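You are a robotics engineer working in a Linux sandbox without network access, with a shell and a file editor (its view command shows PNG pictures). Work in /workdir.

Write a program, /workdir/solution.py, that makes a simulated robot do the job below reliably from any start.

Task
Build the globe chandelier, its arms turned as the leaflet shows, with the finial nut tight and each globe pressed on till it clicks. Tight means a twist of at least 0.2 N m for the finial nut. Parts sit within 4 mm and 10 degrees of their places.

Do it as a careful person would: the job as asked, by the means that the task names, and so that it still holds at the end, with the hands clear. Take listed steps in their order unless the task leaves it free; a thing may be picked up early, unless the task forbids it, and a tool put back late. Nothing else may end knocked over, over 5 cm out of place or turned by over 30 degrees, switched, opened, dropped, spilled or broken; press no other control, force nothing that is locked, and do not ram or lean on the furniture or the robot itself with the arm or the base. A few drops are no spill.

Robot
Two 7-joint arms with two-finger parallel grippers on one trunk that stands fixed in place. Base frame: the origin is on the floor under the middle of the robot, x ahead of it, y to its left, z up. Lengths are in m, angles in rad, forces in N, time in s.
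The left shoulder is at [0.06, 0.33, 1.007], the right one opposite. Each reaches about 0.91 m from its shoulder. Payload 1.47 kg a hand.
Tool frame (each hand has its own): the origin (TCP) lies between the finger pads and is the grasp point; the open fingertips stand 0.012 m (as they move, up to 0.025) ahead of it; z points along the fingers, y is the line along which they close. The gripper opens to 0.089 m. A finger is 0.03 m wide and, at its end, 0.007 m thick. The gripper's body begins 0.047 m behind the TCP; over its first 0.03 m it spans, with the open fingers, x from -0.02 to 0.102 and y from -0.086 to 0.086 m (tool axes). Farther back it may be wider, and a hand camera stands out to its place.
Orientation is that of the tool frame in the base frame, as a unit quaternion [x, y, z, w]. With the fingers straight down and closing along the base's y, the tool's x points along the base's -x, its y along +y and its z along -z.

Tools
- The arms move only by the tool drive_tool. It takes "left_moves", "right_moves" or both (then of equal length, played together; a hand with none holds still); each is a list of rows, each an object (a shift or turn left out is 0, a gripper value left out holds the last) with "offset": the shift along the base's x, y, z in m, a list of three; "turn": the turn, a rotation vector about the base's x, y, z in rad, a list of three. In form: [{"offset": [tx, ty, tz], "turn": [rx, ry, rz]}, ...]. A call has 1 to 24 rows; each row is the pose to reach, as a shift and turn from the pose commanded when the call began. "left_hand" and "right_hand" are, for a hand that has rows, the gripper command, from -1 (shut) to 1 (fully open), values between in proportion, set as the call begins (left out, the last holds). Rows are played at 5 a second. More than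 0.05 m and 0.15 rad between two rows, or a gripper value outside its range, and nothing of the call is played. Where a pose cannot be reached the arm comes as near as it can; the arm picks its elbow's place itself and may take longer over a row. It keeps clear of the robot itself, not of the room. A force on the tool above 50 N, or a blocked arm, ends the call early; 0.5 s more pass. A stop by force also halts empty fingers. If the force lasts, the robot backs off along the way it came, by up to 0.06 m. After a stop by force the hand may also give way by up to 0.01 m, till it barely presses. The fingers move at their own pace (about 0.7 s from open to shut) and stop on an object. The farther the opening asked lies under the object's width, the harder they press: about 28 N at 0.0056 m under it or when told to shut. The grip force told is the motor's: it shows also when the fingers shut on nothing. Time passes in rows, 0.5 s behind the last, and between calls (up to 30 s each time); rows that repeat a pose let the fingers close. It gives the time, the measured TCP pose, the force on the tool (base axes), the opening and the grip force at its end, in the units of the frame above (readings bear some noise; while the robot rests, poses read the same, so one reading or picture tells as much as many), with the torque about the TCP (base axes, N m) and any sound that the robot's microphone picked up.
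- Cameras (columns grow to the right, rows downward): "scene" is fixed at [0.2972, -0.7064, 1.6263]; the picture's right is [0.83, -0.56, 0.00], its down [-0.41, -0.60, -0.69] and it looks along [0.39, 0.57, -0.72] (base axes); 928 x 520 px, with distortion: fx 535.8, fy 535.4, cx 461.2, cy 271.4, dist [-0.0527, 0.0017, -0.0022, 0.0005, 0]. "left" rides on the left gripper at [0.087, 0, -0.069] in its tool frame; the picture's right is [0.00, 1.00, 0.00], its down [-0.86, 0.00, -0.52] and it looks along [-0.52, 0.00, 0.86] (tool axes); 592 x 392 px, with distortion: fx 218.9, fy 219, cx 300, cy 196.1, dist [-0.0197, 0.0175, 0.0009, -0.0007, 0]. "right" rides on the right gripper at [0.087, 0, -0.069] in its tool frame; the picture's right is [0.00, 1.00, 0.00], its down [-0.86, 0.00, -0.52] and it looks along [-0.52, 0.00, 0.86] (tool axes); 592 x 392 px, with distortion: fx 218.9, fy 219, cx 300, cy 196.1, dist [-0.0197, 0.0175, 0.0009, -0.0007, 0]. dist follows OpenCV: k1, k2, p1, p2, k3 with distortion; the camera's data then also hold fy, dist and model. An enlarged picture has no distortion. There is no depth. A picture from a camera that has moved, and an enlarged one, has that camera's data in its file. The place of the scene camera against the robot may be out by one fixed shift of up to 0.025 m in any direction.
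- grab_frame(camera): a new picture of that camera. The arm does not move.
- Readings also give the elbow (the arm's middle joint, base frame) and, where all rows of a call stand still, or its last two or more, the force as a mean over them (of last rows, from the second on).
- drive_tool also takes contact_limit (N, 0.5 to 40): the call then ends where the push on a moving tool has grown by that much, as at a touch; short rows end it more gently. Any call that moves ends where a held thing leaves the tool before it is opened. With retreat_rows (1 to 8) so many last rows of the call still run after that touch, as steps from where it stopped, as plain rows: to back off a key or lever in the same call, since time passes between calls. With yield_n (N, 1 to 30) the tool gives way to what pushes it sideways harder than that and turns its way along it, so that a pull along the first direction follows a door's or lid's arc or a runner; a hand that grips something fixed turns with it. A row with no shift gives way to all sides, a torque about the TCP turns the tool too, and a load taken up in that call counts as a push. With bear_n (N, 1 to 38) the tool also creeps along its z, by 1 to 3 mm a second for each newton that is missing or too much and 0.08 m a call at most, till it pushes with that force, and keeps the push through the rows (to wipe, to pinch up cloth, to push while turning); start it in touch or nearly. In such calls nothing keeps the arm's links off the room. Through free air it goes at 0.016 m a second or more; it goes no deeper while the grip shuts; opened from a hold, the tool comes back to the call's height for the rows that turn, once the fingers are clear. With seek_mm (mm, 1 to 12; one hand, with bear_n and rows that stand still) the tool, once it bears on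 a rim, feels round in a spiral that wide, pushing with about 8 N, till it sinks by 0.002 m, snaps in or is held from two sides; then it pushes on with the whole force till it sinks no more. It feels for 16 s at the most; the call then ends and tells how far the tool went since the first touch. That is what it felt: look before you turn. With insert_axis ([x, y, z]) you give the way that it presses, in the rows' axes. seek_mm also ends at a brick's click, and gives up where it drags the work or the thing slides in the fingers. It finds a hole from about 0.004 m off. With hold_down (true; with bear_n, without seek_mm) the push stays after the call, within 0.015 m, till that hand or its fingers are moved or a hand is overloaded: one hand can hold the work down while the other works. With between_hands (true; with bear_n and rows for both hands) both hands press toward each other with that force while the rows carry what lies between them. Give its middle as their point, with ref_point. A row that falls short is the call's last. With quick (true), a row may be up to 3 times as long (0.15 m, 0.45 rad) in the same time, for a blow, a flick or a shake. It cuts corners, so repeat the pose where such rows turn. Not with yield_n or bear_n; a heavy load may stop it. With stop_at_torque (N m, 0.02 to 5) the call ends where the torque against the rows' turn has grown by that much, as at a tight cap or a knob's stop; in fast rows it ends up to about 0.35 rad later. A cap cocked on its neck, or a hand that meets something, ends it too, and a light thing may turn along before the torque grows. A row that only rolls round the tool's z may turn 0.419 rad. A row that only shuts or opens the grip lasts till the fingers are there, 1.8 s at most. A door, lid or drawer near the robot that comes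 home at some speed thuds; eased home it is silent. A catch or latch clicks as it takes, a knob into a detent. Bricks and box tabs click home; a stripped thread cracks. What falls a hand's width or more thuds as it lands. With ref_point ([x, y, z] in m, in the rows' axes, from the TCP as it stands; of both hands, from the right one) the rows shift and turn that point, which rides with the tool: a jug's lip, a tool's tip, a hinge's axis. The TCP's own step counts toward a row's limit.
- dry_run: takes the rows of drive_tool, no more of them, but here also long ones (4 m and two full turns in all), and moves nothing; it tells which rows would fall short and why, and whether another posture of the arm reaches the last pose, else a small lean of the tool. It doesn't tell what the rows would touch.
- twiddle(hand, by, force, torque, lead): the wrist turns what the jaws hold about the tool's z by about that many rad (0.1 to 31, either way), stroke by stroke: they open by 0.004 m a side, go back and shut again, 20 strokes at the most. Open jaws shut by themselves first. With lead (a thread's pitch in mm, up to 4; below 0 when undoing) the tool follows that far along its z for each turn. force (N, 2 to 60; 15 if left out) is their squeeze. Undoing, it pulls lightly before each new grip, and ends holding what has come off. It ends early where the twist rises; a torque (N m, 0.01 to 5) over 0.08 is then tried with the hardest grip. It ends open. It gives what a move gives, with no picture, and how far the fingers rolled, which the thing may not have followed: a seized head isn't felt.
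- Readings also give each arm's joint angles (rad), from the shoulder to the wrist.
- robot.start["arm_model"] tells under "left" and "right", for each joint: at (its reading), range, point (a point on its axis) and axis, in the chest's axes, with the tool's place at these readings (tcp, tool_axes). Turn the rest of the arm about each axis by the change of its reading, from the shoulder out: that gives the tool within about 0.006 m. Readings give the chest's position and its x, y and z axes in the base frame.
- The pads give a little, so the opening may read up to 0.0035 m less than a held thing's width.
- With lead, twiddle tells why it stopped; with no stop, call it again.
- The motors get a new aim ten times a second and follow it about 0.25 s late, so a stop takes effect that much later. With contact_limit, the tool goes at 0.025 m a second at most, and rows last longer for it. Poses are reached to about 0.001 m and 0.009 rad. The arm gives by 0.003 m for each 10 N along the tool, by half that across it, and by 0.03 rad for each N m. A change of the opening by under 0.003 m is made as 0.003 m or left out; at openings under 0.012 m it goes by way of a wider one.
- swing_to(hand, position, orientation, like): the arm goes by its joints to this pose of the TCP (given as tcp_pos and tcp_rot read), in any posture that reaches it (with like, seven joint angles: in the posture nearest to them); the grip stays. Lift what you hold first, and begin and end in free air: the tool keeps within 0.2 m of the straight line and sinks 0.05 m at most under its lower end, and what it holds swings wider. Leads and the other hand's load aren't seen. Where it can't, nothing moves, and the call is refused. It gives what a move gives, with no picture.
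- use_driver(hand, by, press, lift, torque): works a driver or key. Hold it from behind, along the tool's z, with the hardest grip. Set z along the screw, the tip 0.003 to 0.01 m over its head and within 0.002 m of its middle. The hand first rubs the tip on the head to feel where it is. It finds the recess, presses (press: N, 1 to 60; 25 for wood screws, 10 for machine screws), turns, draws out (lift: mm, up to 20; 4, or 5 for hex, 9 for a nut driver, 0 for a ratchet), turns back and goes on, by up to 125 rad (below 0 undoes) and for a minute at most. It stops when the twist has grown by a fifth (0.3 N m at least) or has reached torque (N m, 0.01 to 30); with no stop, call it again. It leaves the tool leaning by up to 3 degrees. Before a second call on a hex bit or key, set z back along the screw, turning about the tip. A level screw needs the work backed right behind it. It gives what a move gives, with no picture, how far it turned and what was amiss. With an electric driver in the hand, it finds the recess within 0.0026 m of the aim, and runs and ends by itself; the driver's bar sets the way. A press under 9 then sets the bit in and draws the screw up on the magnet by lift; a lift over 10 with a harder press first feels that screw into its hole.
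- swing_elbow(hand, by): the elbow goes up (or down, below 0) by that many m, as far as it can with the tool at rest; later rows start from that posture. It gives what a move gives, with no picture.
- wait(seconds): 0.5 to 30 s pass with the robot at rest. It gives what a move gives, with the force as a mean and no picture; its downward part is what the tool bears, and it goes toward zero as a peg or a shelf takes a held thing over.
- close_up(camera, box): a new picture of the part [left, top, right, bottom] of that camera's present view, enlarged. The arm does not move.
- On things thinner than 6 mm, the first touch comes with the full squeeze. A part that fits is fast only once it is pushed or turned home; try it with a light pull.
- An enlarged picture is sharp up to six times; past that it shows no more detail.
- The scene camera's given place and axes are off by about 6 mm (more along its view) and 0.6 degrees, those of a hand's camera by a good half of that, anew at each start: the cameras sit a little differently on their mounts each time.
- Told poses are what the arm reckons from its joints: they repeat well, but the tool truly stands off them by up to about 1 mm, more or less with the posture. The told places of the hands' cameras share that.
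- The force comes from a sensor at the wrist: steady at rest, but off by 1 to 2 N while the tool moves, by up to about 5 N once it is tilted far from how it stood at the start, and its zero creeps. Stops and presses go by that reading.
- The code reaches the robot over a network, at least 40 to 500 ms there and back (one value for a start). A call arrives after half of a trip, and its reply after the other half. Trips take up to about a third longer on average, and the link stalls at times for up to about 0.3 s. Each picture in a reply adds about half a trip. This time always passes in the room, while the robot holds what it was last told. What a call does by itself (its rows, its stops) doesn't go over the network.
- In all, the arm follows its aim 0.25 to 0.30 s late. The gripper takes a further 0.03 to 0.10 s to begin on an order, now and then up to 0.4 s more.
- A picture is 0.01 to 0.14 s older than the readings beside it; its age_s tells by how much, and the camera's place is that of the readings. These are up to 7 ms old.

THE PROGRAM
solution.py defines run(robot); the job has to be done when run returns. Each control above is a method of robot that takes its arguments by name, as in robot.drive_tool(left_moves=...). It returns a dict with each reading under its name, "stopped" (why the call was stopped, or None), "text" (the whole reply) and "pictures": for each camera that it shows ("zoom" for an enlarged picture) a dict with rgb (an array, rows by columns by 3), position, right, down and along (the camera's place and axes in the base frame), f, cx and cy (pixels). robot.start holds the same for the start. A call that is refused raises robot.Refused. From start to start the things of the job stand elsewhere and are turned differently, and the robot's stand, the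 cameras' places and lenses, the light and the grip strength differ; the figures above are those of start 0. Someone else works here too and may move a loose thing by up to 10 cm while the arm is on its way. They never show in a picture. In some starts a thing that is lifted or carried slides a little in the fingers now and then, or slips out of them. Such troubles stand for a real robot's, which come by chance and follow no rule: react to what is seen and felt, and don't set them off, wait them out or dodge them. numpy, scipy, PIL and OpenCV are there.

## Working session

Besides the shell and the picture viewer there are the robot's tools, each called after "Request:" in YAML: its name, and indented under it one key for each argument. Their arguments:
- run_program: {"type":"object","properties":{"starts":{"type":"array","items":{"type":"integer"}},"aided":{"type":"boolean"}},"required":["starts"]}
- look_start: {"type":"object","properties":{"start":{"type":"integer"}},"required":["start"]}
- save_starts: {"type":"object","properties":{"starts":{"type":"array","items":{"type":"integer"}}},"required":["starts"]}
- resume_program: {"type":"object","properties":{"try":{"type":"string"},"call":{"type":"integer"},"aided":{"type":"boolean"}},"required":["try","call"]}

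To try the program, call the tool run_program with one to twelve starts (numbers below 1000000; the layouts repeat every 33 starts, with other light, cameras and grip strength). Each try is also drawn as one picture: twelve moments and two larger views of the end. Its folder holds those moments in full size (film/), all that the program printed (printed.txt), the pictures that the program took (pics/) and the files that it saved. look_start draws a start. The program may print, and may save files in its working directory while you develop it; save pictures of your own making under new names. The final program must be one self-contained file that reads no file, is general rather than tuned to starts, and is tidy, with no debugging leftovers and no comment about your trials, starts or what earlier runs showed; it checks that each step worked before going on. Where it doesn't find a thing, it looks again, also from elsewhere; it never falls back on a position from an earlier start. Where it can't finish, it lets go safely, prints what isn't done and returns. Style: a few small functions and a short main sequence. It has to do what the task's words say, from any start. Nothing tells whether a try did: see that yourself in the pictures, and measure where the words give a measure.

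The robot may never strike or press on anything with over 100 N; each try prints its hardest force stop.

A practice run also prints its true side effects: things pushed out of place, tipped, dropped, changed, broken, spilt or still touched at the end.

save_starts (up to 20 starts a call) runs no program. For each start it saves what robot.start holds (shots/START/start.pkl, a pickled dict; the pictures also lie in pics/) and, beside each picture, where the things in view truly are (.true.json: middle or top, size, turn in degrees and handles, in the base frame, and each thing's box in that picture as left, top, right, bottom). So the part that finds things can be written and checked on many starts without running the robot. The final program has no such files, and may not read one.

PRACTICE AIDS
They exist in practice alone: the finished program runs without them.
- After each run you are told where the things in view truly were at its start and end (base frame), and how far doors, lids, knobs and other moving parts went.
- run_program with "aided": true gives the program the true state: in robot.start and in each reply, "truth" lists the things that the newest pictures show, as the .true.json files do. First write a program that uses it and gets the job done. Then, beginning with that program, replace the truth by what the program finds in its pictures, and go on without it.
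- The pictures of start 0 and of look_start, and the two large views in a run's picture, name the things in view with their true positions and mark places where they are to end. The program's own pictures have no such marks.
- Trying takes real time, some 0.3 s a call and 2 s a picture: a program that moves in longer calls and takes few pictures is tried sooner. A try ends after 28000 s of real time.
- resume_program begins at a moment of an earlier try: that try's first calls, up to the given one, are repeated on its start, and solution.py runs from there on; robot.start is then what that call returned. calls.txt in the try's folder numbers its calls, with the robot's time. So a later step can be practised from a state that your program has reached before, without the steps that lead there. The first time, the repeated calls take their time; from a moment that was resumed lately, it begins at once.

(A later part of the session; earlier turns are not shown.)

Request:
run_program:
  starts: [692378,668451,188860,935526,788997,927711,864305,592797,435297,477460,732817,958970]
  aided: false

```text
start 692378: the program ran to its end; ended at 1178 s after 565 calls; force stops 0; side effects: none; picture: runs/033_start692378/film.png
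truly, at the start (base frame, m): chandelier stem middle [0.737, 0.005, 0.835], turned -77.0 degrees; long brass arm middle [0.754, 0.306, 0.76], turned -1.0 degrees; spacer sleeve middle [0.549, -0.448, 0.755], turned -65.0 degrees; medium brass arm middle [0.668, 0.429, 0.76], turned 22.0 degrees; spacer sleeve middle [0.729, -0.403, 0.755], turned -81.0 degrees; short brass arm middle [0.677, 0.204, 0.76], turned -16.0 degrees; opal globe middle [0.569, -0.25, 0.775], turned -90.0 degrees; opal globe middle [0.654, -0.25, 0.775], turned -90.0 degrees; opal globe middle [0.739, -0.25, 0.775], turned -90.0 degrees; opal globe middle [0.569, -0.335, 0.775], turned -90.0 degrees; opal globe middle [0.654, -0.335, 0.775], turned -90.0 degrees; opal globe middle [0.739, -0.335, 0.775], turned -90.0 degrees; finial nut middle [0.736, -0.461, 0.753], turned -88.0 degrees
truly, at the end (base frame, m): chandelier stem middle [0.565, -0.051, 0.835], turned -80.0 degrees; long brass arm middle [0.565, -0.05, 0.82], turned -81.0 degrees; spacer sleeve middle [0.565, -0.05, 0.835], turned -61.0 degrees; medium brass arm middle [0.565, -0.051, 0.87], turned -22.0 degrees; spacer sleeve middle [0.565, -0.05, 0.885], turned -73.0 degrees; short brass arm middle [0.565, -0.051, 0.92], turned 38.0 degrees; opal globe middle [0.541, 0.098, 0.849], turned 131.0 degrees; opal globe middle [0.59, -0.198, 0.849], turned -80.0 degrees; opal globe middle [0.458, -0.008, 0.899], turned 161.0 degrees; opal globe middle [0.672, -0.093, 0.899], turned 39.0 degrees; opal globe middle [0.502, -0.099, 0.949], turned -124.0 degrees; opal globe middle [0.628, -0.002, 0.949], turned 41.0 degrees; finial nut middle [0.565, -0.051, 0.933], turned -100.0 degrees
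Trying again: the long arm did not go on.
The finial nut is tight at 0.33 N m.
The chandelier is built, and every globe has clicked.

start 668451: the program ran to its end; ended at 1013 s after 546 calls; force stops 0; side effects: none; picture: runs/033_start668451/film.png
truly, at the start (base frame, m): chandelier stem middle [0.673, -0.019, 0.835], turned -83.0 degrees; long brass arm middle [0.754, 0.291, 0.76], turned 1.0 degrees; spacer sleeve middle [0.592, -0.413, 0.755], turned -116.0 degrees; medium brass arm middle [0.666, 0.382, 0.76], turned 18.0 degrees; spacer sleeve middle [0.72, -0.427, 0.755], turned -92.0 degrees; short brass arm middle [0.739, 0.149, 0.76], turned -32.0 degrees; opal globe middle [0.57, -0.249, 0.775], turned -86.0 degrees; opal globe middle [0.654, -0.25, 0.775], turned -90.0 degrees; opal globe middle [0.739, -0.25, 0.775], turned -90.0 degrees; opal globe middle [0.569, -0.337, 0.775], turned -85.0 degrees; opal globe middle [0.654, -0.335, 0.775], turned -90.0 degrees; opal globe middle [0.738, -0.337, 0.775], turned -91.0 degrees; finial nut middle [0.766, -0.453, 0.753], turned -105.0 degrees
truly, at the end (base frame, m): chandelier stem middle [0.582, -0.048, 0.835], turned -80.0 degrees; long brass arm middle [0.582, -0.048, 0.82], turned -80.0 degrees; spacer sleeve middle [0.583, -0.048, 0.835], turned -101.0 degrees; medium brass arm middle [0.582, -0.048, 0.87], turned -20.0 degrees; spacer sleeve middle [0.582, -0.049, 0.885], turned -127.0 degrees; short brass arm middle [0.582, -0.048, 0.92], turned 39.0 degrees; opal globe middle [0.557, 0.1, 0.849], turned 105.0 degrees; opal globe middle [0.607, -0.196, 0.849], turned -80.0 degrees; opal globe middle [0.474, -0.008, 0.899], turned 162.0 degrees; opal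 globe middle [0.69, -0.088, 0.899], turned -15.0 degrees; opal globe middle [0.519, -0.098, 0.949], turned -124.0 degrees; opal globe middle [0.644, 0.002, 0.949], turned 39.0 degrees; finial nut middle [0.582, -0.048, 0.933], turned -115.0 degrees
The finial nut is tight at 0.33 N m.
The chandelier is built, and every globe has clicked.

start 188860: the program ran to its end; ended at 1018 s after 541 calls; force stops 0; side effects: none; picture: runs/033_start188860/film.png
truly, at the start (base frame, m): chandelier stem middle [0.674, -0.006, 0.835], turned -57.0 degrees; long brass arm middle [0.706, 0.303, 0.76], turned -5.0 degrees; spacer sleeve middle [0.586, -0.407, 0.755], turned -86.0 degrees; medium brass arm middle [0.686, 0.415, 0.76], turned -11.0 degrees; spacer sleeve middle [0.65, -0.431, 0.755], turned -60.0 degrees; short brass arm middle [0.696, 0.203, 0.76], turned -3.0 degrees; opal globe middle [0.569, -0.25, 0.775], turned -90.0 degrees; opal globe middle [0.654, -0.25, 0.775], turned -90.0 degrees; opal globe middle [0.739, -0.25, 0.775], turned -90.0 degrees; opal globe middle [0.569, -0.335, 0.775], turned -90.0 degrees; opal globe middle [0.654, -0.335, 0.775], turned -90.0 degrees; opal globe middle [0.739, -0.337, 0.775], turned -87.0 degrees; finial nut middle [0.726, -0.424, 0.753], turned -87.0 degrees
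truly, at the end (base frame, m): chandelier stem middle [0.573, -0.049, 0.835], turned -20.0 degrees; long brass arm middle [0.573, -0.049, 0.82], turned -80.0 degrees; spacer sleeve middle [0.573, -0.049, 0.885], turned -76.0 degrees; medium brass arm middle [0.573, -0.048, 0.87], turned -21.0 degrees; spacer sleeve middle [0.572, -0.049, 0.835], turned -111.0 degrees; short brass arm middle [0.573, -0.048, 0.92], turned 39.0 degrees; opal globe middle [0.546, 0.099, 0.849], turned 131.0 degrees; opal globe middle [0.6, -0.196, 0.849], turned -80.0 degrees; opal globe middle [0.465, -0.007, 0.899], turned 161.0 degrees; opal globe middle [0.68, -0.089, 0.899], turned 40.0 degrees; opal globe middle [0.51, -0.099, 0.949], turned -124.0 degrees; opal globe middle [0.635, 0.002, 0.949], turned 44.0 degrees; finial nut middle [0.573, -0.049, 0.933], turned -99.0 degrees
The finial nut is tight at 0.33 N m.
The chandelier is built, and every globe has clicked.

start 935526: the program ran to its end; ended at 942 s after 562 calls; force stops 0; side effects: none; picture: runs/033_start935526/film.png
truly, at the start (base frame, m): chandelier stem middle [0.682, 0.025, 0.835], turned -83.0 degrees; long brass arm middle [0.699, 0.305, 0.76], turned 5.0 degrees; spacer sleeve middle [0.567, -0.441, 0.755], turned -61.0 degrees; medium brass arm middle [0.641, 0.409, 0.76], turned 3.0 degrees; spacer sleeve middle [0.715, -0.439, 0.755], turned -66.0 degrees; short brass arm middle [0.734, 0.228, 0.76], turned 4.0 degrees; opal globe middle [0.569, -0.25, 0.775], turned -90.0 degrees; opal globe middle [0.654, -0.25, 0.775], turned -90.0 degrees; opal globe middle [0.739, -0.25, 0.775], turned -90.0 degrees; opal globe middle [0.569, -0.335, 0.775], turned -90.0 degrees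; opal globe middle [0.654, -0.335, 0.775], turned -90.0 degrees; opal globe middle [0.739, -0.335, 0.775], turned -90.0 degrees; finial nut middle [0.77, -0.443, 0.753], turned -79.0 degrees
truly, at the end (base frame, m): chandelier stem middle [0.577, -0.049, 0.835], turned -80.0 degrees; long brass arm middle [0.578, -0.049, 0.82], turned -81.0 degrees; spacer sleeve middle [0.578, -0.049, 0.835], turned -52.0 degrees; medium brass arm middle [0.578, -0.049, 0.87], turned -21.0 degrees; spacer sleeve middle [0.578, -0.049, 0.885], turned -178.0 degrees; short brass arm middle [0.577, -0.049, 0.92], turned 38.0 degrees; opal globe middle [0.555, 0.099, 0.849], turned 129.0 degrees; opal globe middle [0.601, -0.197, 0.849], turned -81.0 degrees; opal globe middle [0.47, -0.008, 0.899], turned 160.0 degrees; opal globe middle [0.685, -0.09, 0.899], turned 39.0 degrees; opal globe middle [0.514, -0.098, 0.949], turned 174.0 degrees; opal globe middle [0.641, 0.0, 0.949], turned 39.0 degrees; finial nut middle [0.577, -0.049, 0.933], turned -90.0 degrees
The finial nut is tight at 0.33 N m.
The chandelier is built, and every globe has clicked.

start 788997: the program ran to its end; ended at 974 s after 576 calls; force stops 0; side effects: none; picture: runs/033_start788997/film.png
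truly, at the start (base frame, m): chandelier stem middle [0.739, 0.041, 0.835], turned -73.0 degrees; long brass arm middle [0.69, 0.315, 0.76], turned -2.0 degrees; spacer sleeve middle [0.576, -0.455, 0.755], turned -101.0 degrees; medium brass arm middle [0.728, 0.425, 0.76], turned 7.0 degrees; spacer sleeve middle [0.71, -0.396, 0.755], turned -92.0 degrees; short brass arm middle [0.673, 0.242, 0.76], turned 8.0 degrees; opal globe middle [0.569, -0.25, 0.775], turned -90.0 degrees; opal globe middle [0.654, -0.25, 0.775], turned -90.0 degrees; opal globe middle [0.739, -0.25, 0.775], turned -90.0 degrees; opal globe middle [0.569, -0.335, 0.775], turned -90.0 degrees; opal globe middle [0.654, -0.335, 0.775], turned -90.0 degrees; opal globe middle [0.739, -0.335, 0.775], turned -90.0 degrees; finial nut middle [0.758, -0.461, 0.753], turned -103.0 degrees
truly, at the end (base frame, m): chandelier stem middle [0.57, -0.049, 0.835], turned -79.0 degrees; long brass arm middle [0.57, -0.049, 0.82], turned -79.0 degrees; spacer sleeve middle [0.57, -0.049, 0.835], turned -99.0 degrees; medium brass arm middle [0.57, -0.049, 0.87], turned -19.0 degrees; short brass arm middle [0.57, -0.049, 0.92], turned 41.0 degrees; opal globe middle [0.54, 0.098, 0.849], turned 131.0 degrees; opal globe middle [0.6, -0.196, 0.849], turned -79.0 degrees; opal globe middle [0.461, -0.012, 0.899], turned -167.0 degrees; opal globe middle [0.679, -0.086, 0.899], turned -19.0 degrees; opal globe middle [0.63, 0.004, 0.949], turned 102.0 degrees; finial nut middle [0.57, -0.049, 0.933], turned -111.0 degrees
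The finial nut is tight at 0.33 N m.
The chandelier is built, and every globe has clicked.

start 927711: the program ran to its end; ended at 1059 s after 536 calls; force stops 0; side effects: none; picture: runs/033_start927711/film.png
truly, at the start (base frame, m): chandelier stem middle [0.733, 0.046, 0.835], turned -109.0 degrees; long brass arm middle [0.692, 0.318, 0.76], turned -2.0 degrees; spacer sleeve middle [0.535, -0.417, 0.755], turned -75.0 degrees; medium brass arm middle [0.734, 0.429, 0.76], turned 25.0 degrees; spacer sleeve middle [0.586, -0.414, 0.755], turned -62.0 degrees; short brass arm middle [0.691, 0.22, 0.76], turned -9.0 degrees; opal globe middle [0.569, -0.25, 0.775], turned -90.0 degrees; opal globe middle [0.654, -0.25, 0.775], turned -90.0 degrees; opal globe middle [0.739, -0.25, 0.775], turned -90.0 degrees; opal globe middle [0.569, -0.335, 0.775], turned -90.0 degrees; opal globe middle [0.654, -0.335, 0.775], turned -90.0 degrees; opal globe middle [0.739, -0.335, 0.775], turned -90.0 degrees; finial nut middle [0.734, -0.422, 0.753], turned -87.0 degrees
truly, at the end (base frame, m): chandelier stem middle [0.574, -0.05, 0.835], turned -80.0 degrees; long brass arm middle [0.574, -0.05, 0.82], turned -79.0 degrees; medium brass arm middle [0.574, -0.05, 0.87], turned -20.0 degrees; spacer sleeve middle [0.574, -0.051, 0.835], turned -173.0 degrees; short brass arm middle [0.574, -0.05, 0.92], turned 40.0 degrees; opal globe middle [0.546, 0.097, 0.849], turned 130.0 degrees; opal globe middle [0.602, -0.198, 0.849], turned -80.0 degrees; opal globe middle [0.466, -0.01, 0.899], turned 161.0 degrees; opal globe middle [0.682, -0.09, 0.899], turned 40.0 degrees; opal globe middle [0.635, 0.001, 0.949], turned 40.0 degrees
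The finial nut is tight at 0.33 N m.
The chandelier is built, and every globe has clicked.

start 864305: the program ran to its end; ended at 1284 s after 566 calls; force stops 0; side effects: none; picture: runs/033_start864305/film.png
truly, at the start (base frame, m): chandelier stem middle [0.7, -0.043, 0.835], turned -89.0 degrees; long brass arm middle [0.749, 0.302, 0.76], turned 3.0 degrees; spacer sleeve middle [0.537, -0.406, 0.755], turned -80.0 degrees; medium brass arm middle [0.697, 0.417, 0.76], turned 11.0 degrees; spacer sleeve middle [0.603, -0.448, 0.755], turned -90.0 degrees; short brass arm middle [0.748, 0.165, 0.76], turned 2.0 degrees; opal globe middle [0.569, -0.25, 0.775], turned -90.0 degrees; opal globe middle [0.654, -0.25, 0.775], turned -90.0 degrees; opal globe middle [0.739, -0.25, 0.775], turned -90.0 degrees; opal globe middle [0.569, -0.335, 0.775], turned -90.0 degrees; opal globe middle [0.654, -0.335, 0.775], turned -90.0 degrees; opal globe middle [0.739, -0.335, 0.775], turned -90.0 degrees; finial nut middle [0.726, -0.449, 0.753], turned -64.0 degrees
truly, at the end (base frame, m): chandelier stem middle [0.574, -0.049, 0.835], turned -80.0 degrees; long brass arm middle [0.575, -0.049, 0.82], turned -79.0 degrees; medium brass arm middle [0.574, -0.049, 0.87], turned -20.0 degrees; spacer sleeve middle [0.575, -0.049, 0.835], turned -89.0 degrees; short brass arm middle [0.574, -0.049, 0.92], turned 39.0 degrees; opal globe middle [0.547, 0.098, 0.849], turned 131.0 degrees; opal globe middle [0.602, -0.197, 0.849], turned -73.0 degrees; opal globe middle [0.467, -0.01, 0.899], turned -157.0 degrees; opal globe middle [0.682, -0.089, 0.899], turned 41.0 degrees; opal globe middle [0.637, 0.001, 0.949], turned 41.0 degrees
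Trying again: the long arm is not in the fingers.
The finial nut is tight at 0.33 N m.
The chandelier is built, and every globe has clicked.

start 592797: the program ran to its end; ended at 1209 s after 625 calls; force stops 0; side effects: none; picture: runs/033_start592797/film.png
truly, at the start (base frame, m): chandelier stem middle [0.69, 0.025, 0.835], turned -55.0 degrees; long brass arm middle [0.681, 0.301, 0.76], turned 2.0 degrees; spacer sleeve middle [0.625, -0.46, 0.755], turned -95.0 degrees; medium brass arm middle [0.785, 0.395, 0.76], turned -4.0 degrees; spacer sleeve middle [0.669, -0.444, 0.755], turned -99.0 degrees; short brass arm middle [0.66, 0.182, 0.76], turned 4.0 degrees; opal globe middle [0.569, -0.25, 0.775], turned -90.0 degrees; opal globe middle [0.654, -0.25, 0.775], turned -90.0 degrees; opal globe middle [0.739, -0.25, 0.775], turned -90.0 degrees; opal globe middle [0.569, -0.335, 0.775], turned -90.0 degrees; opal globe middle [0.654, -0.335, 0.775], turned -90.0 degrees; opal globe middle [0.739, -0.335, 0.775], turned -90.0 degrees; finial nut middle [0.711, -0.417, 0.753], turned -91.0 degrees
truly, at the end (base frame, m): chandelier stem middle [0.573, -0.05, 0.835], turned -20.0 degrees; long brass arm middle [0.573, -0.05, 0.82], turned -80.0 degrees; spacer sleeve middle [0.573, -0.05, 0.835], turned 145.0 degrees; medium brass arm middle [0.573, -0.05, 0.87], turned -20.0 degrees; spacer sleeve middle [0.573, -0.05, 0.885], turned 136.0 degrees; short brass arm middle [0.573, -0.05, 0.92], turned 40.0 degrees; opal globe middle [0.546, 0.098, 0.849], turned 130.0 degrees; opal globe middle [0.6, -0.197, 0.849], turned -80.0 degrees; opal globe middle [0.465, -0.01, 0.899], turned 161.0 degrees; opal globe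 middle [0.68, -0.09, 0.899], turned 40.0 degrees; opal globe middle [0.512, -0.101, 0.949], turned -125.0 degrees; opal globe middle [0.634, 0.001, 0.949], turned 35.0 degrees; finial nut middle [0.573, -0.05, 0.933], turned -101.0 degrees
Trying again: a move stopped in row 4 (left hand): the held thing left the tool; the commanded pose is now the measured one.
Trying again: a move stopped in row 3 (left hand): the held thing left the tool; the commanded pose is now the measured one.
Trying again: the short arm is not in the fingers.
The finial nut is tight at 0.33 N m.
The chandelier is built, and every globe has clicked.

start 435297: the program ran to its end; ended at 1009 s after 576 calls; force stops 0; side effects: none; picture: runs/033_start435297/film.png
truly, at the start (base frame, m): chandelier stem middle [0.708, 0.043, 0.835], turned -92.0 degrees; long brass arm middle [0.665, 0.313, 0.76], turned 1.0 degrees; spacer sleeve middle [0.56, -0.415, 0.755], turned -58.0 degrees; medium brass arm middle [0.689, 0.429, 0.76], turned -5.0 degrees; spacer sleeve middle [0.635, -0.461, 0.755], turned -109.0 degrees; short brass arm middle [0.604, 0.193, 0.76], turned 5.0 degrees; opal globe middle [0.568, -0.249, 0.775], turned -89.0 degrees; opal globe middle [0.654, -0.25, 0.775], turned -90.0 degrees; opal globe middle [0.739, -0.25, 0.775], turned -90.0 degrees; opal globe middle [0.569, -0.335, 0.775], turned -90.0 degrees; opal globe middle [0.654, -0.335, 0.775], turned -90.0 degrees; opal globe middle [0.739, -0.335, 0.775], turned -90.0 degrees; finial nut middle [0.803, -0.392, 0.753], turned -68.0 degrees
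truly, at the end (base frame, m): chandelier stem middle [0.566, -0.05, 0.835], turned -80.0 degrees; long brass arm middle [0.566, -0.05, 0.82], turned -80.0 degrees; spacer sleeve middle [0.567, -0.05, 0.885], turned -48.0 degrees; medium brass arm middle [0.566, -0.05, 0.87], turned -20.0 degrees; spacer sleeve middle [0.567, -0.05, 0.835], turned -90.0 degrees; short brass arm middle [0.566, -0.05, 0.92], turned -139.0 degrees; opal globe middle [0.54, 0.098, 0.849], turned 134.0 degrees; opal globe middle [0.593, -0.198, 0.849], turned -80.0 degrees; opal globe middle [0.459, -0.01, 0.899], turned 161.0 degrees; opal globe middle [0.674, -0.09, 0.899], turned 40.0 degrees; opal globe middle [0.506, -0.102, 0.949], turned -124.0 degrees; opal globe middle [0.627, 0.002, 0.949], turned 41.0 degrees; finial nut middle [0.566, -0.05, 0.933], turned -76.0 degrees
Trying again: a move stopped in row 5 (left hand): the held thing left the tool; the commanded pose is now the measured one.
The finial nut is tight at 0.33 N m.
The chandelier is built, and every globe has clicked.

start 477460: the program ran to its end; ended at 911 s after 550 calls; force stops 1, the hardest at 50 N; side effects: none; picture: runs/033_start477460/film.png
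truly, at the start (base frame, m): chandelier stem middle [0.699, 0.023, 0.835], turned -109.0 degrees; long brass arm middle [0.697, 0.329, 0.76], turned 1.0 degrees; spacer sleeve middle [0.574, -0.415, 0.755], turned -93.0 degrees; medium brass arm middle [0.632, 0.415, 0.76], turned 0.0 degrees; spacer sleeve middle [0.665, -0.44, 0.755], turned -98.0 degrees; short brass arm middle [0.618, 0.243, 0.76], turned 13.0 degrees; opal globe middle [0.569, -0.25, 0.775], turned -90.0 degrees; opal globe middle [0.654, -0.25, 0.775], turned -90.0 degrees; opal globe middle [0.739, -0.25, 0.775], turned -90.0 degrees; opal globe middle [0.569, -0.335, 0.775], turned -90.0 degrees; opal globe middle [0.654, -0.335, 0.775], turned -90.0 degrees; opal globe middle [0.739, -0.335, 0.775], turned -90.0 degrees; finial nut middle [0.795, -0.422, 0.753], turned -62.0 degrees
truly, at the end (base frame, m): chandelier stem middle [0.569, -0.05, 0.835], turned -80.0 degrees; long brass arm middle [0.569, -0.05, 0.82], turned -80.0 degrees; medium brass arm middle [0.569, -0.05, 0.87], turned -21.0 degrees; short brass arm middle [0.569, -0.05, 0.92], turned 40.0 degrees; opal globe middle [0.543, 0.098, 0.849], turned 130.0 degrees; opal globe middle [0.595, -0.198, 0.849], turned -80.0 degrees; opal globe middle [0.462, -0.009, 0.899], turned 161.0 degrees; opal globe middle [0.677, -0.09, 0.899], turned 39.0 degrees; opal globe middle [0.631, 0.002, 0.949], turned 41.0 degrees; finial nut middle [0.569, -0.05, 0.933], turned -70.0 degrees
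The finial nut is tight at 0.33 N m.
The chandelier is built, and every globe has clicked.

start 732817: the program ran to its end; ended at 926 s after 542 calls; force stops 0; side effects: none; picture: runs/033_start732817/film.png
truly, at the start (base frame, m): chandelier stem middle [0.748, -0.014, 0.835], turned -75.0 degrees; long brass arm middle [0.677, 0.312, 0.76], turned -7.0 degrees; spacer sleeve middle [0.665, -0.464, 0.755], turned -74.0 degrees; medium brass arm middle [0.706, 0.414, 0.76], turned 4.0 degrees; spacer sleeve middle [0.555, -0.44, 0.755], turned -128.0 degrees; short brass arm middle [0.701, 0.183, 0.76], turned -12.0 degrees; opal globe middle [0.569, -0.25, 0.775], turned -90.0 degrees; opal globe middle [0.654, -0.25, 0.775], turned -90.0 degrees; opal globe middle [0.739, -0.25, 0.775], turned -90.0 degrees; opal globe middle [0.569, -0.335, 0.775], turned -90.0 degrees; opal globe middle [0.654, -0.335, 0.775], turned -90.0 degrees; opal globe middle [0.739, -0.335, 0.775], turned -90.0 degrees; finial nut middle [0.711, -0.425, 0.753], turned -85.0 degrees
truly, at the end (base frame, m): chandelier stem middle [0.573, -0.05, 0.835], turned -79.0 degrees; long brass arm middle [0.573, -0.05, 0.82], turned -79.0 degrees; spacer sleeve middle [0.574, -0.05, 0.835], turned 133.0 degrees; medium brass arm middle [0.573, -0.05, 0.87], turned -20.0 degrees; spacer sleeve middle [0.574, -0.05, 0.885], turned -119.0 degrees; short brass arm middle [0.573, -0.05, 0.92], turned 38.0 degrees; opal globe middle [0.545, 0.098, 0.849], turned 131.0 degrees; opal globe middle [0.601, -0.197, 0.849], turned -80.0 degrees; opal globe middle [0.465, -0.011, 0.899], turned -169.0 degrees; opal globe middle [0.681, -0.088, 0.899], turned 40.0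 degrees; opal globe middle [0.51, -0.099, 0.949], turned -124.0 degrees; opal globe middle [0.636, 0.0, 0.949], turned 101.0 degrees; finial nut middle [0.573, -0.05, 0.933], turned -96.0 degrees
The finial nut is tight at 0.33 N m.
The chandelier is built, and every globe has clicked.

start 958970: the program ran to its end; ended at 1019 s after 557 calls; force stops 0; side effects: none; picture: runs/033_start958970/film.png
truly, at the start (base frame, m): chandelier stem middle [0.698, 0.004, 0.835], turned -64.0 degrees; long brass arm middle [0.692, 0.309, 0.76], turned 5.0 degrees; spacer sleeve middle [0.602, -0.438, 0.755], turned -71.0 degrees; medium brass arm middle [0.749, 0.417, 0.76], turned -14.0 degrees; spacer sleeve middle [0.709, -0.417, 0.755], turned -110.0 degrees; short brass arm middle [0.74, 0.197, 0.76], turned 6.0 degrees; opal globe middle [0.568, -0.251, 0.775], turned -87.0 degrees; opal globe middle [0.654, -0.25, 0.775], turned -90.0 degrees; opal globe middle [0.738, -0.251, 0.775], turned -91.0 degrees; opal globe middle [0.569, -0.335, 0.775], turned -90.0 degrees; opal globe middle [0.654, -0.335, 0.775], turned -90.0 degrees; opal globe middle [0.739, -0.335, 0.775], turned -90.0 degrees; finial nut middle [0.76, -0.443, 0.753], turned -85.0 degrees
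truly, at the end (base frame, m): chandelier stem middle [0.582, -0.047, 0.835], turned -20.0 degrees; long brass arm middle [0.582, -0.047, 0.82], turned -81.0 degrees; spacer sleeve middle [0.582, -0.047, 0.835], turned -77.0 degrees; medium brass arm middle [0.582, -0.048, 0.87], turned -21.0 degrees; spacer sleeve middle [0.582, -0.048, 0.885], turned -147.0 degrees; short brass arm middle [0.582, -0.047, 0.92], turned 38.0 degrees; opal globe middle [0.559, 0.101, 0.849], turned 133.0 degrees; opal globe middle [0.604, -0.196, 0.849], turned -81.0 degrees; opal globe middle [0.475, -0.006, 0.899], turned 160.0 degrees; opal globe middle [0.689, -0.089, 0.899], turned 39.0 degrees; opal globe middle [0.518, -0.096, 0.949], turned -125.0 degrees; opal globe middle [0.645, 0.002, 0.949], turned 40.0 degrees; finial nut middle [0.582, -0.047, 0.933], turned -50.0 degrees
The finial nut is tight at 0.29 N m.
The chandelier is built, and every globe has clicked.
```

```bash
cd /workdir; cmp solution.py dev/solution_033.py && echo clean; cat dev/endpics.py; python dev/endpics.py 033; ls runs/033_start477460 runs/033_start477460/film; head -5 runs/033_start477460/calls.txt | cut -c1-250
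```

```text
clean
import glob, sys, cv2, numpy as np
rows = []
for d in sorted(glob.glob('runs/%s_start*' % sys.argv[1])):
    calls = [l.split()[-1] for l in open(d + '/calls.txt') if l.split() and l.split()[0].isdigit()]
    pics = [f for f in sorted(glob.glob(d + '/pics/*.png')) if '/000_' not in f]
    shots = [k for k, c in enumerate(calls) if c in ('close_up', 'grab_frame')]
    assert len(shots) == len(pics), (d, len(shots), len(pics))
    last = max(k for k, c in enumerate(calls) if c == 'twiddle')
    nut = next(p for k, p in zip(shots, pics) if k > last)
    tiles = [cv2.resize(cv2.imread(f), (300, 200), interpolation=cv2.INTER_AREA) for f in (nut, pics[-2], pics[-1])]
    rows.append(cv2.putText(np.hstack(tiles), d.split('start')[1], (6, 26), 0, 0.9, (0, 0, 255), 2))
    print(d, 'twiddles', calls.count('twiddle'))
if len(rows) % 2: rows.append(np.zeros_like(rows[0]))
cv2.imwrite('/tmp/end.png', np.vstack([np.hstack(rows[k:k + 2]) for k in range(0, len(rows), 2)]))
runs/033_start188860 twiddles 3
runs/033_start435297 twiddles 2
runs/033_start477460 twiddles 2
runs/033_start592797 twiddles 3
runs/033_start668451 twiddles 3
runs/033_start692378 twiddles 3
runs/033_start732817 twiddles 3
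runs/033_start788997 twiddles 3
runs/033_start864305 twiddles 3
runs/033_start927711 twiddles 3
runs/033_start935526 twiddles 3
runs/033_start958970 twiddles 4
runs/033_start477460:
calls.txt
film
film.png
pics
printed.txt
solution.py

runs/033_start477460/film:
00_0s.png
01_22s.png
02_60s.png
03_86s.png
04_133s.png
05_170s.png
06_237s.png
07_297s.png
08_513s.png
09_632s.png
10_827s.png
11_911s.png
1 1.8 s drive_tool
2 3.9 s swing_to
3 6.1 s drive_tool
4 6.9 s drive_tool
5 9.7 s drive_tool
```

View /tmp/end.png

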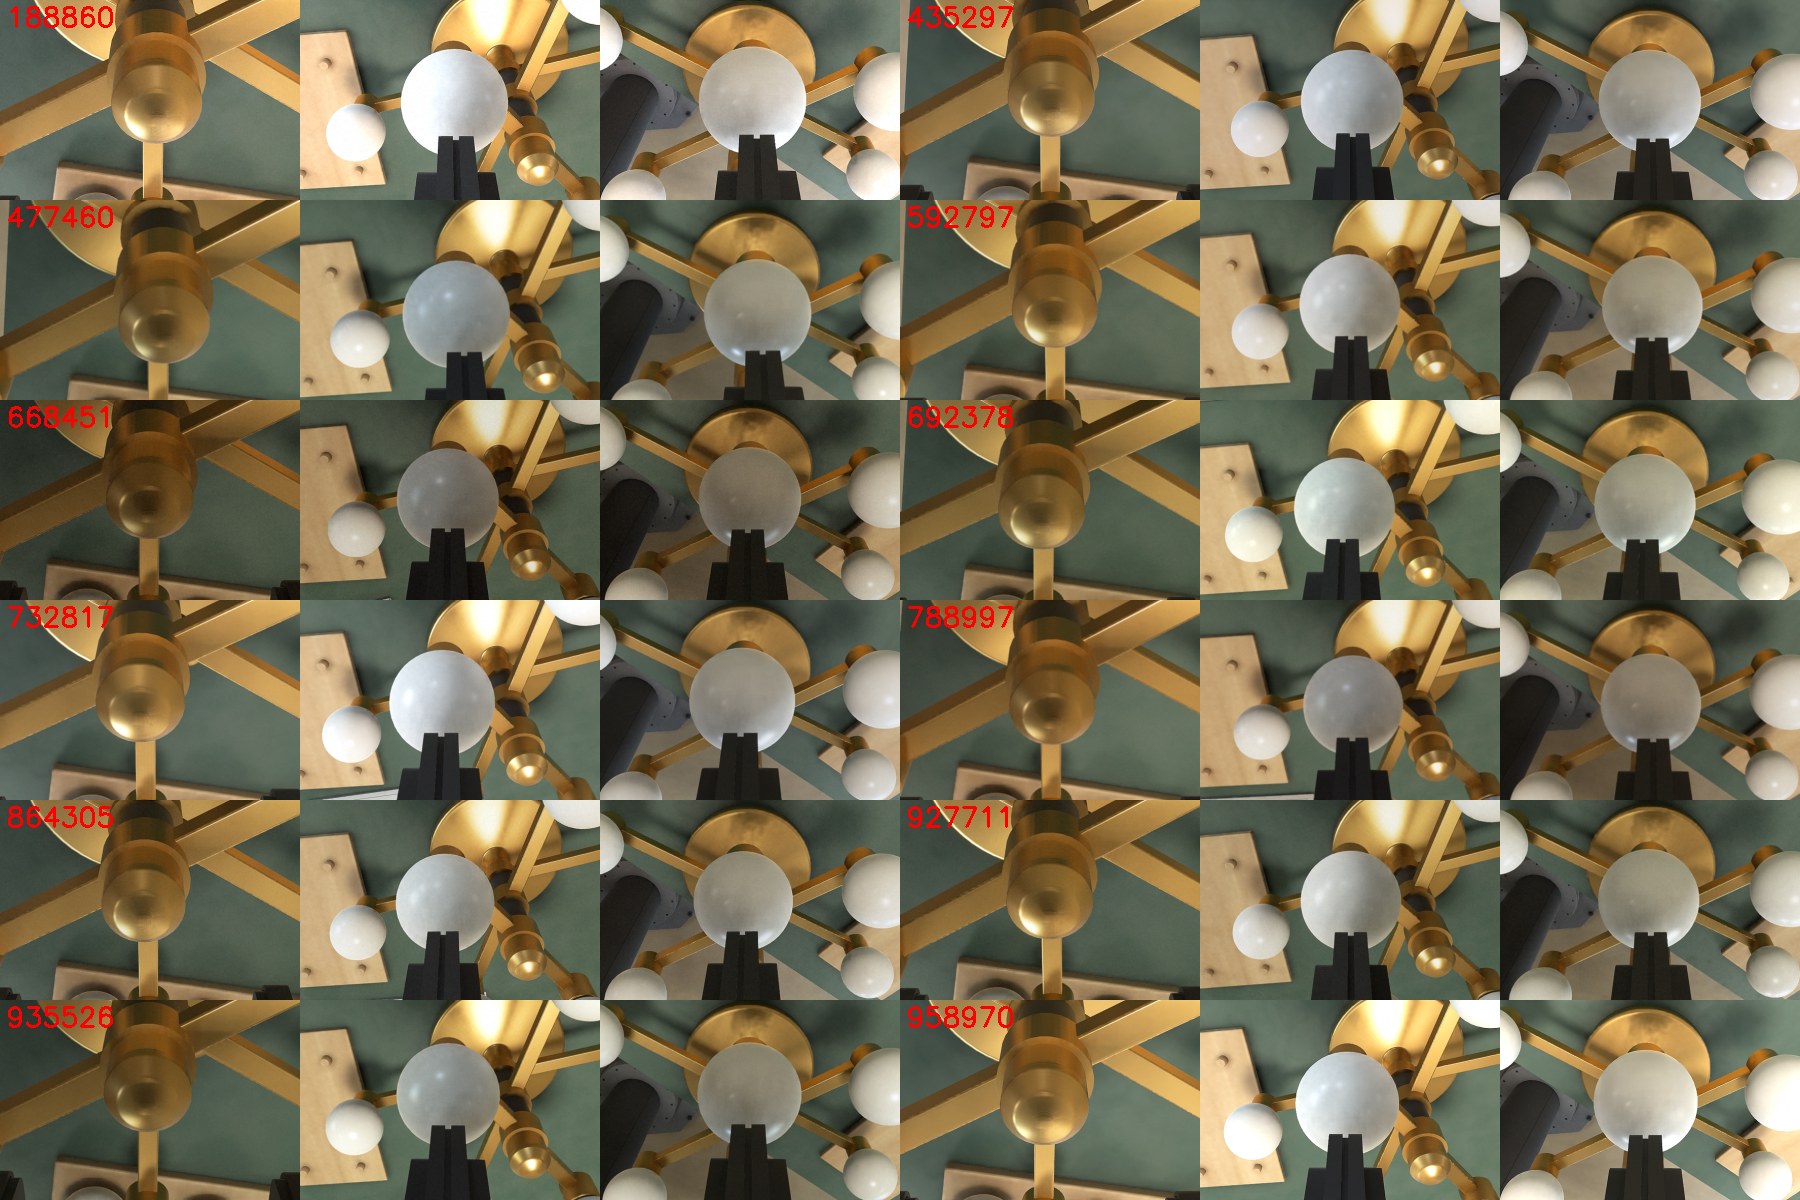

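```bash
cd /workdir; python - <<'E'
import glob, cv2, numpy as np
t=[]
for d in sorted(glob.glob('runs/033_start*')):
    im=cv2.imread(sorted(glob.glob(d+'/film/*.png'))[-1]); 
    t.append(cv2.putText(cv2.resize(im,(600,int(600*im.shape[0]/im.shape[1])),interpolation=cv2.INTER_AREA),d.split('start')[1],(6,26),0,0.9,(0,0,255),2))
cv2.imwrite('/tmp/last.png',np.vstack([np.hstack(t[k:k+3]) for k in range(0,12,3)]))
E
python dev/leaf.py 033; cat runs/033_start477460/printed.txt; awk '{print $NF}' runs/033_start477460/calls.txt | sort | uniq -c
```

```text
The finial nut is tight at 0.33 N m.
The chandelier is built, and every globe has clicked.
    111 close_up
    417 drive_tool
     14 grab_frame
      6 swing_to
      2 twiddle
```

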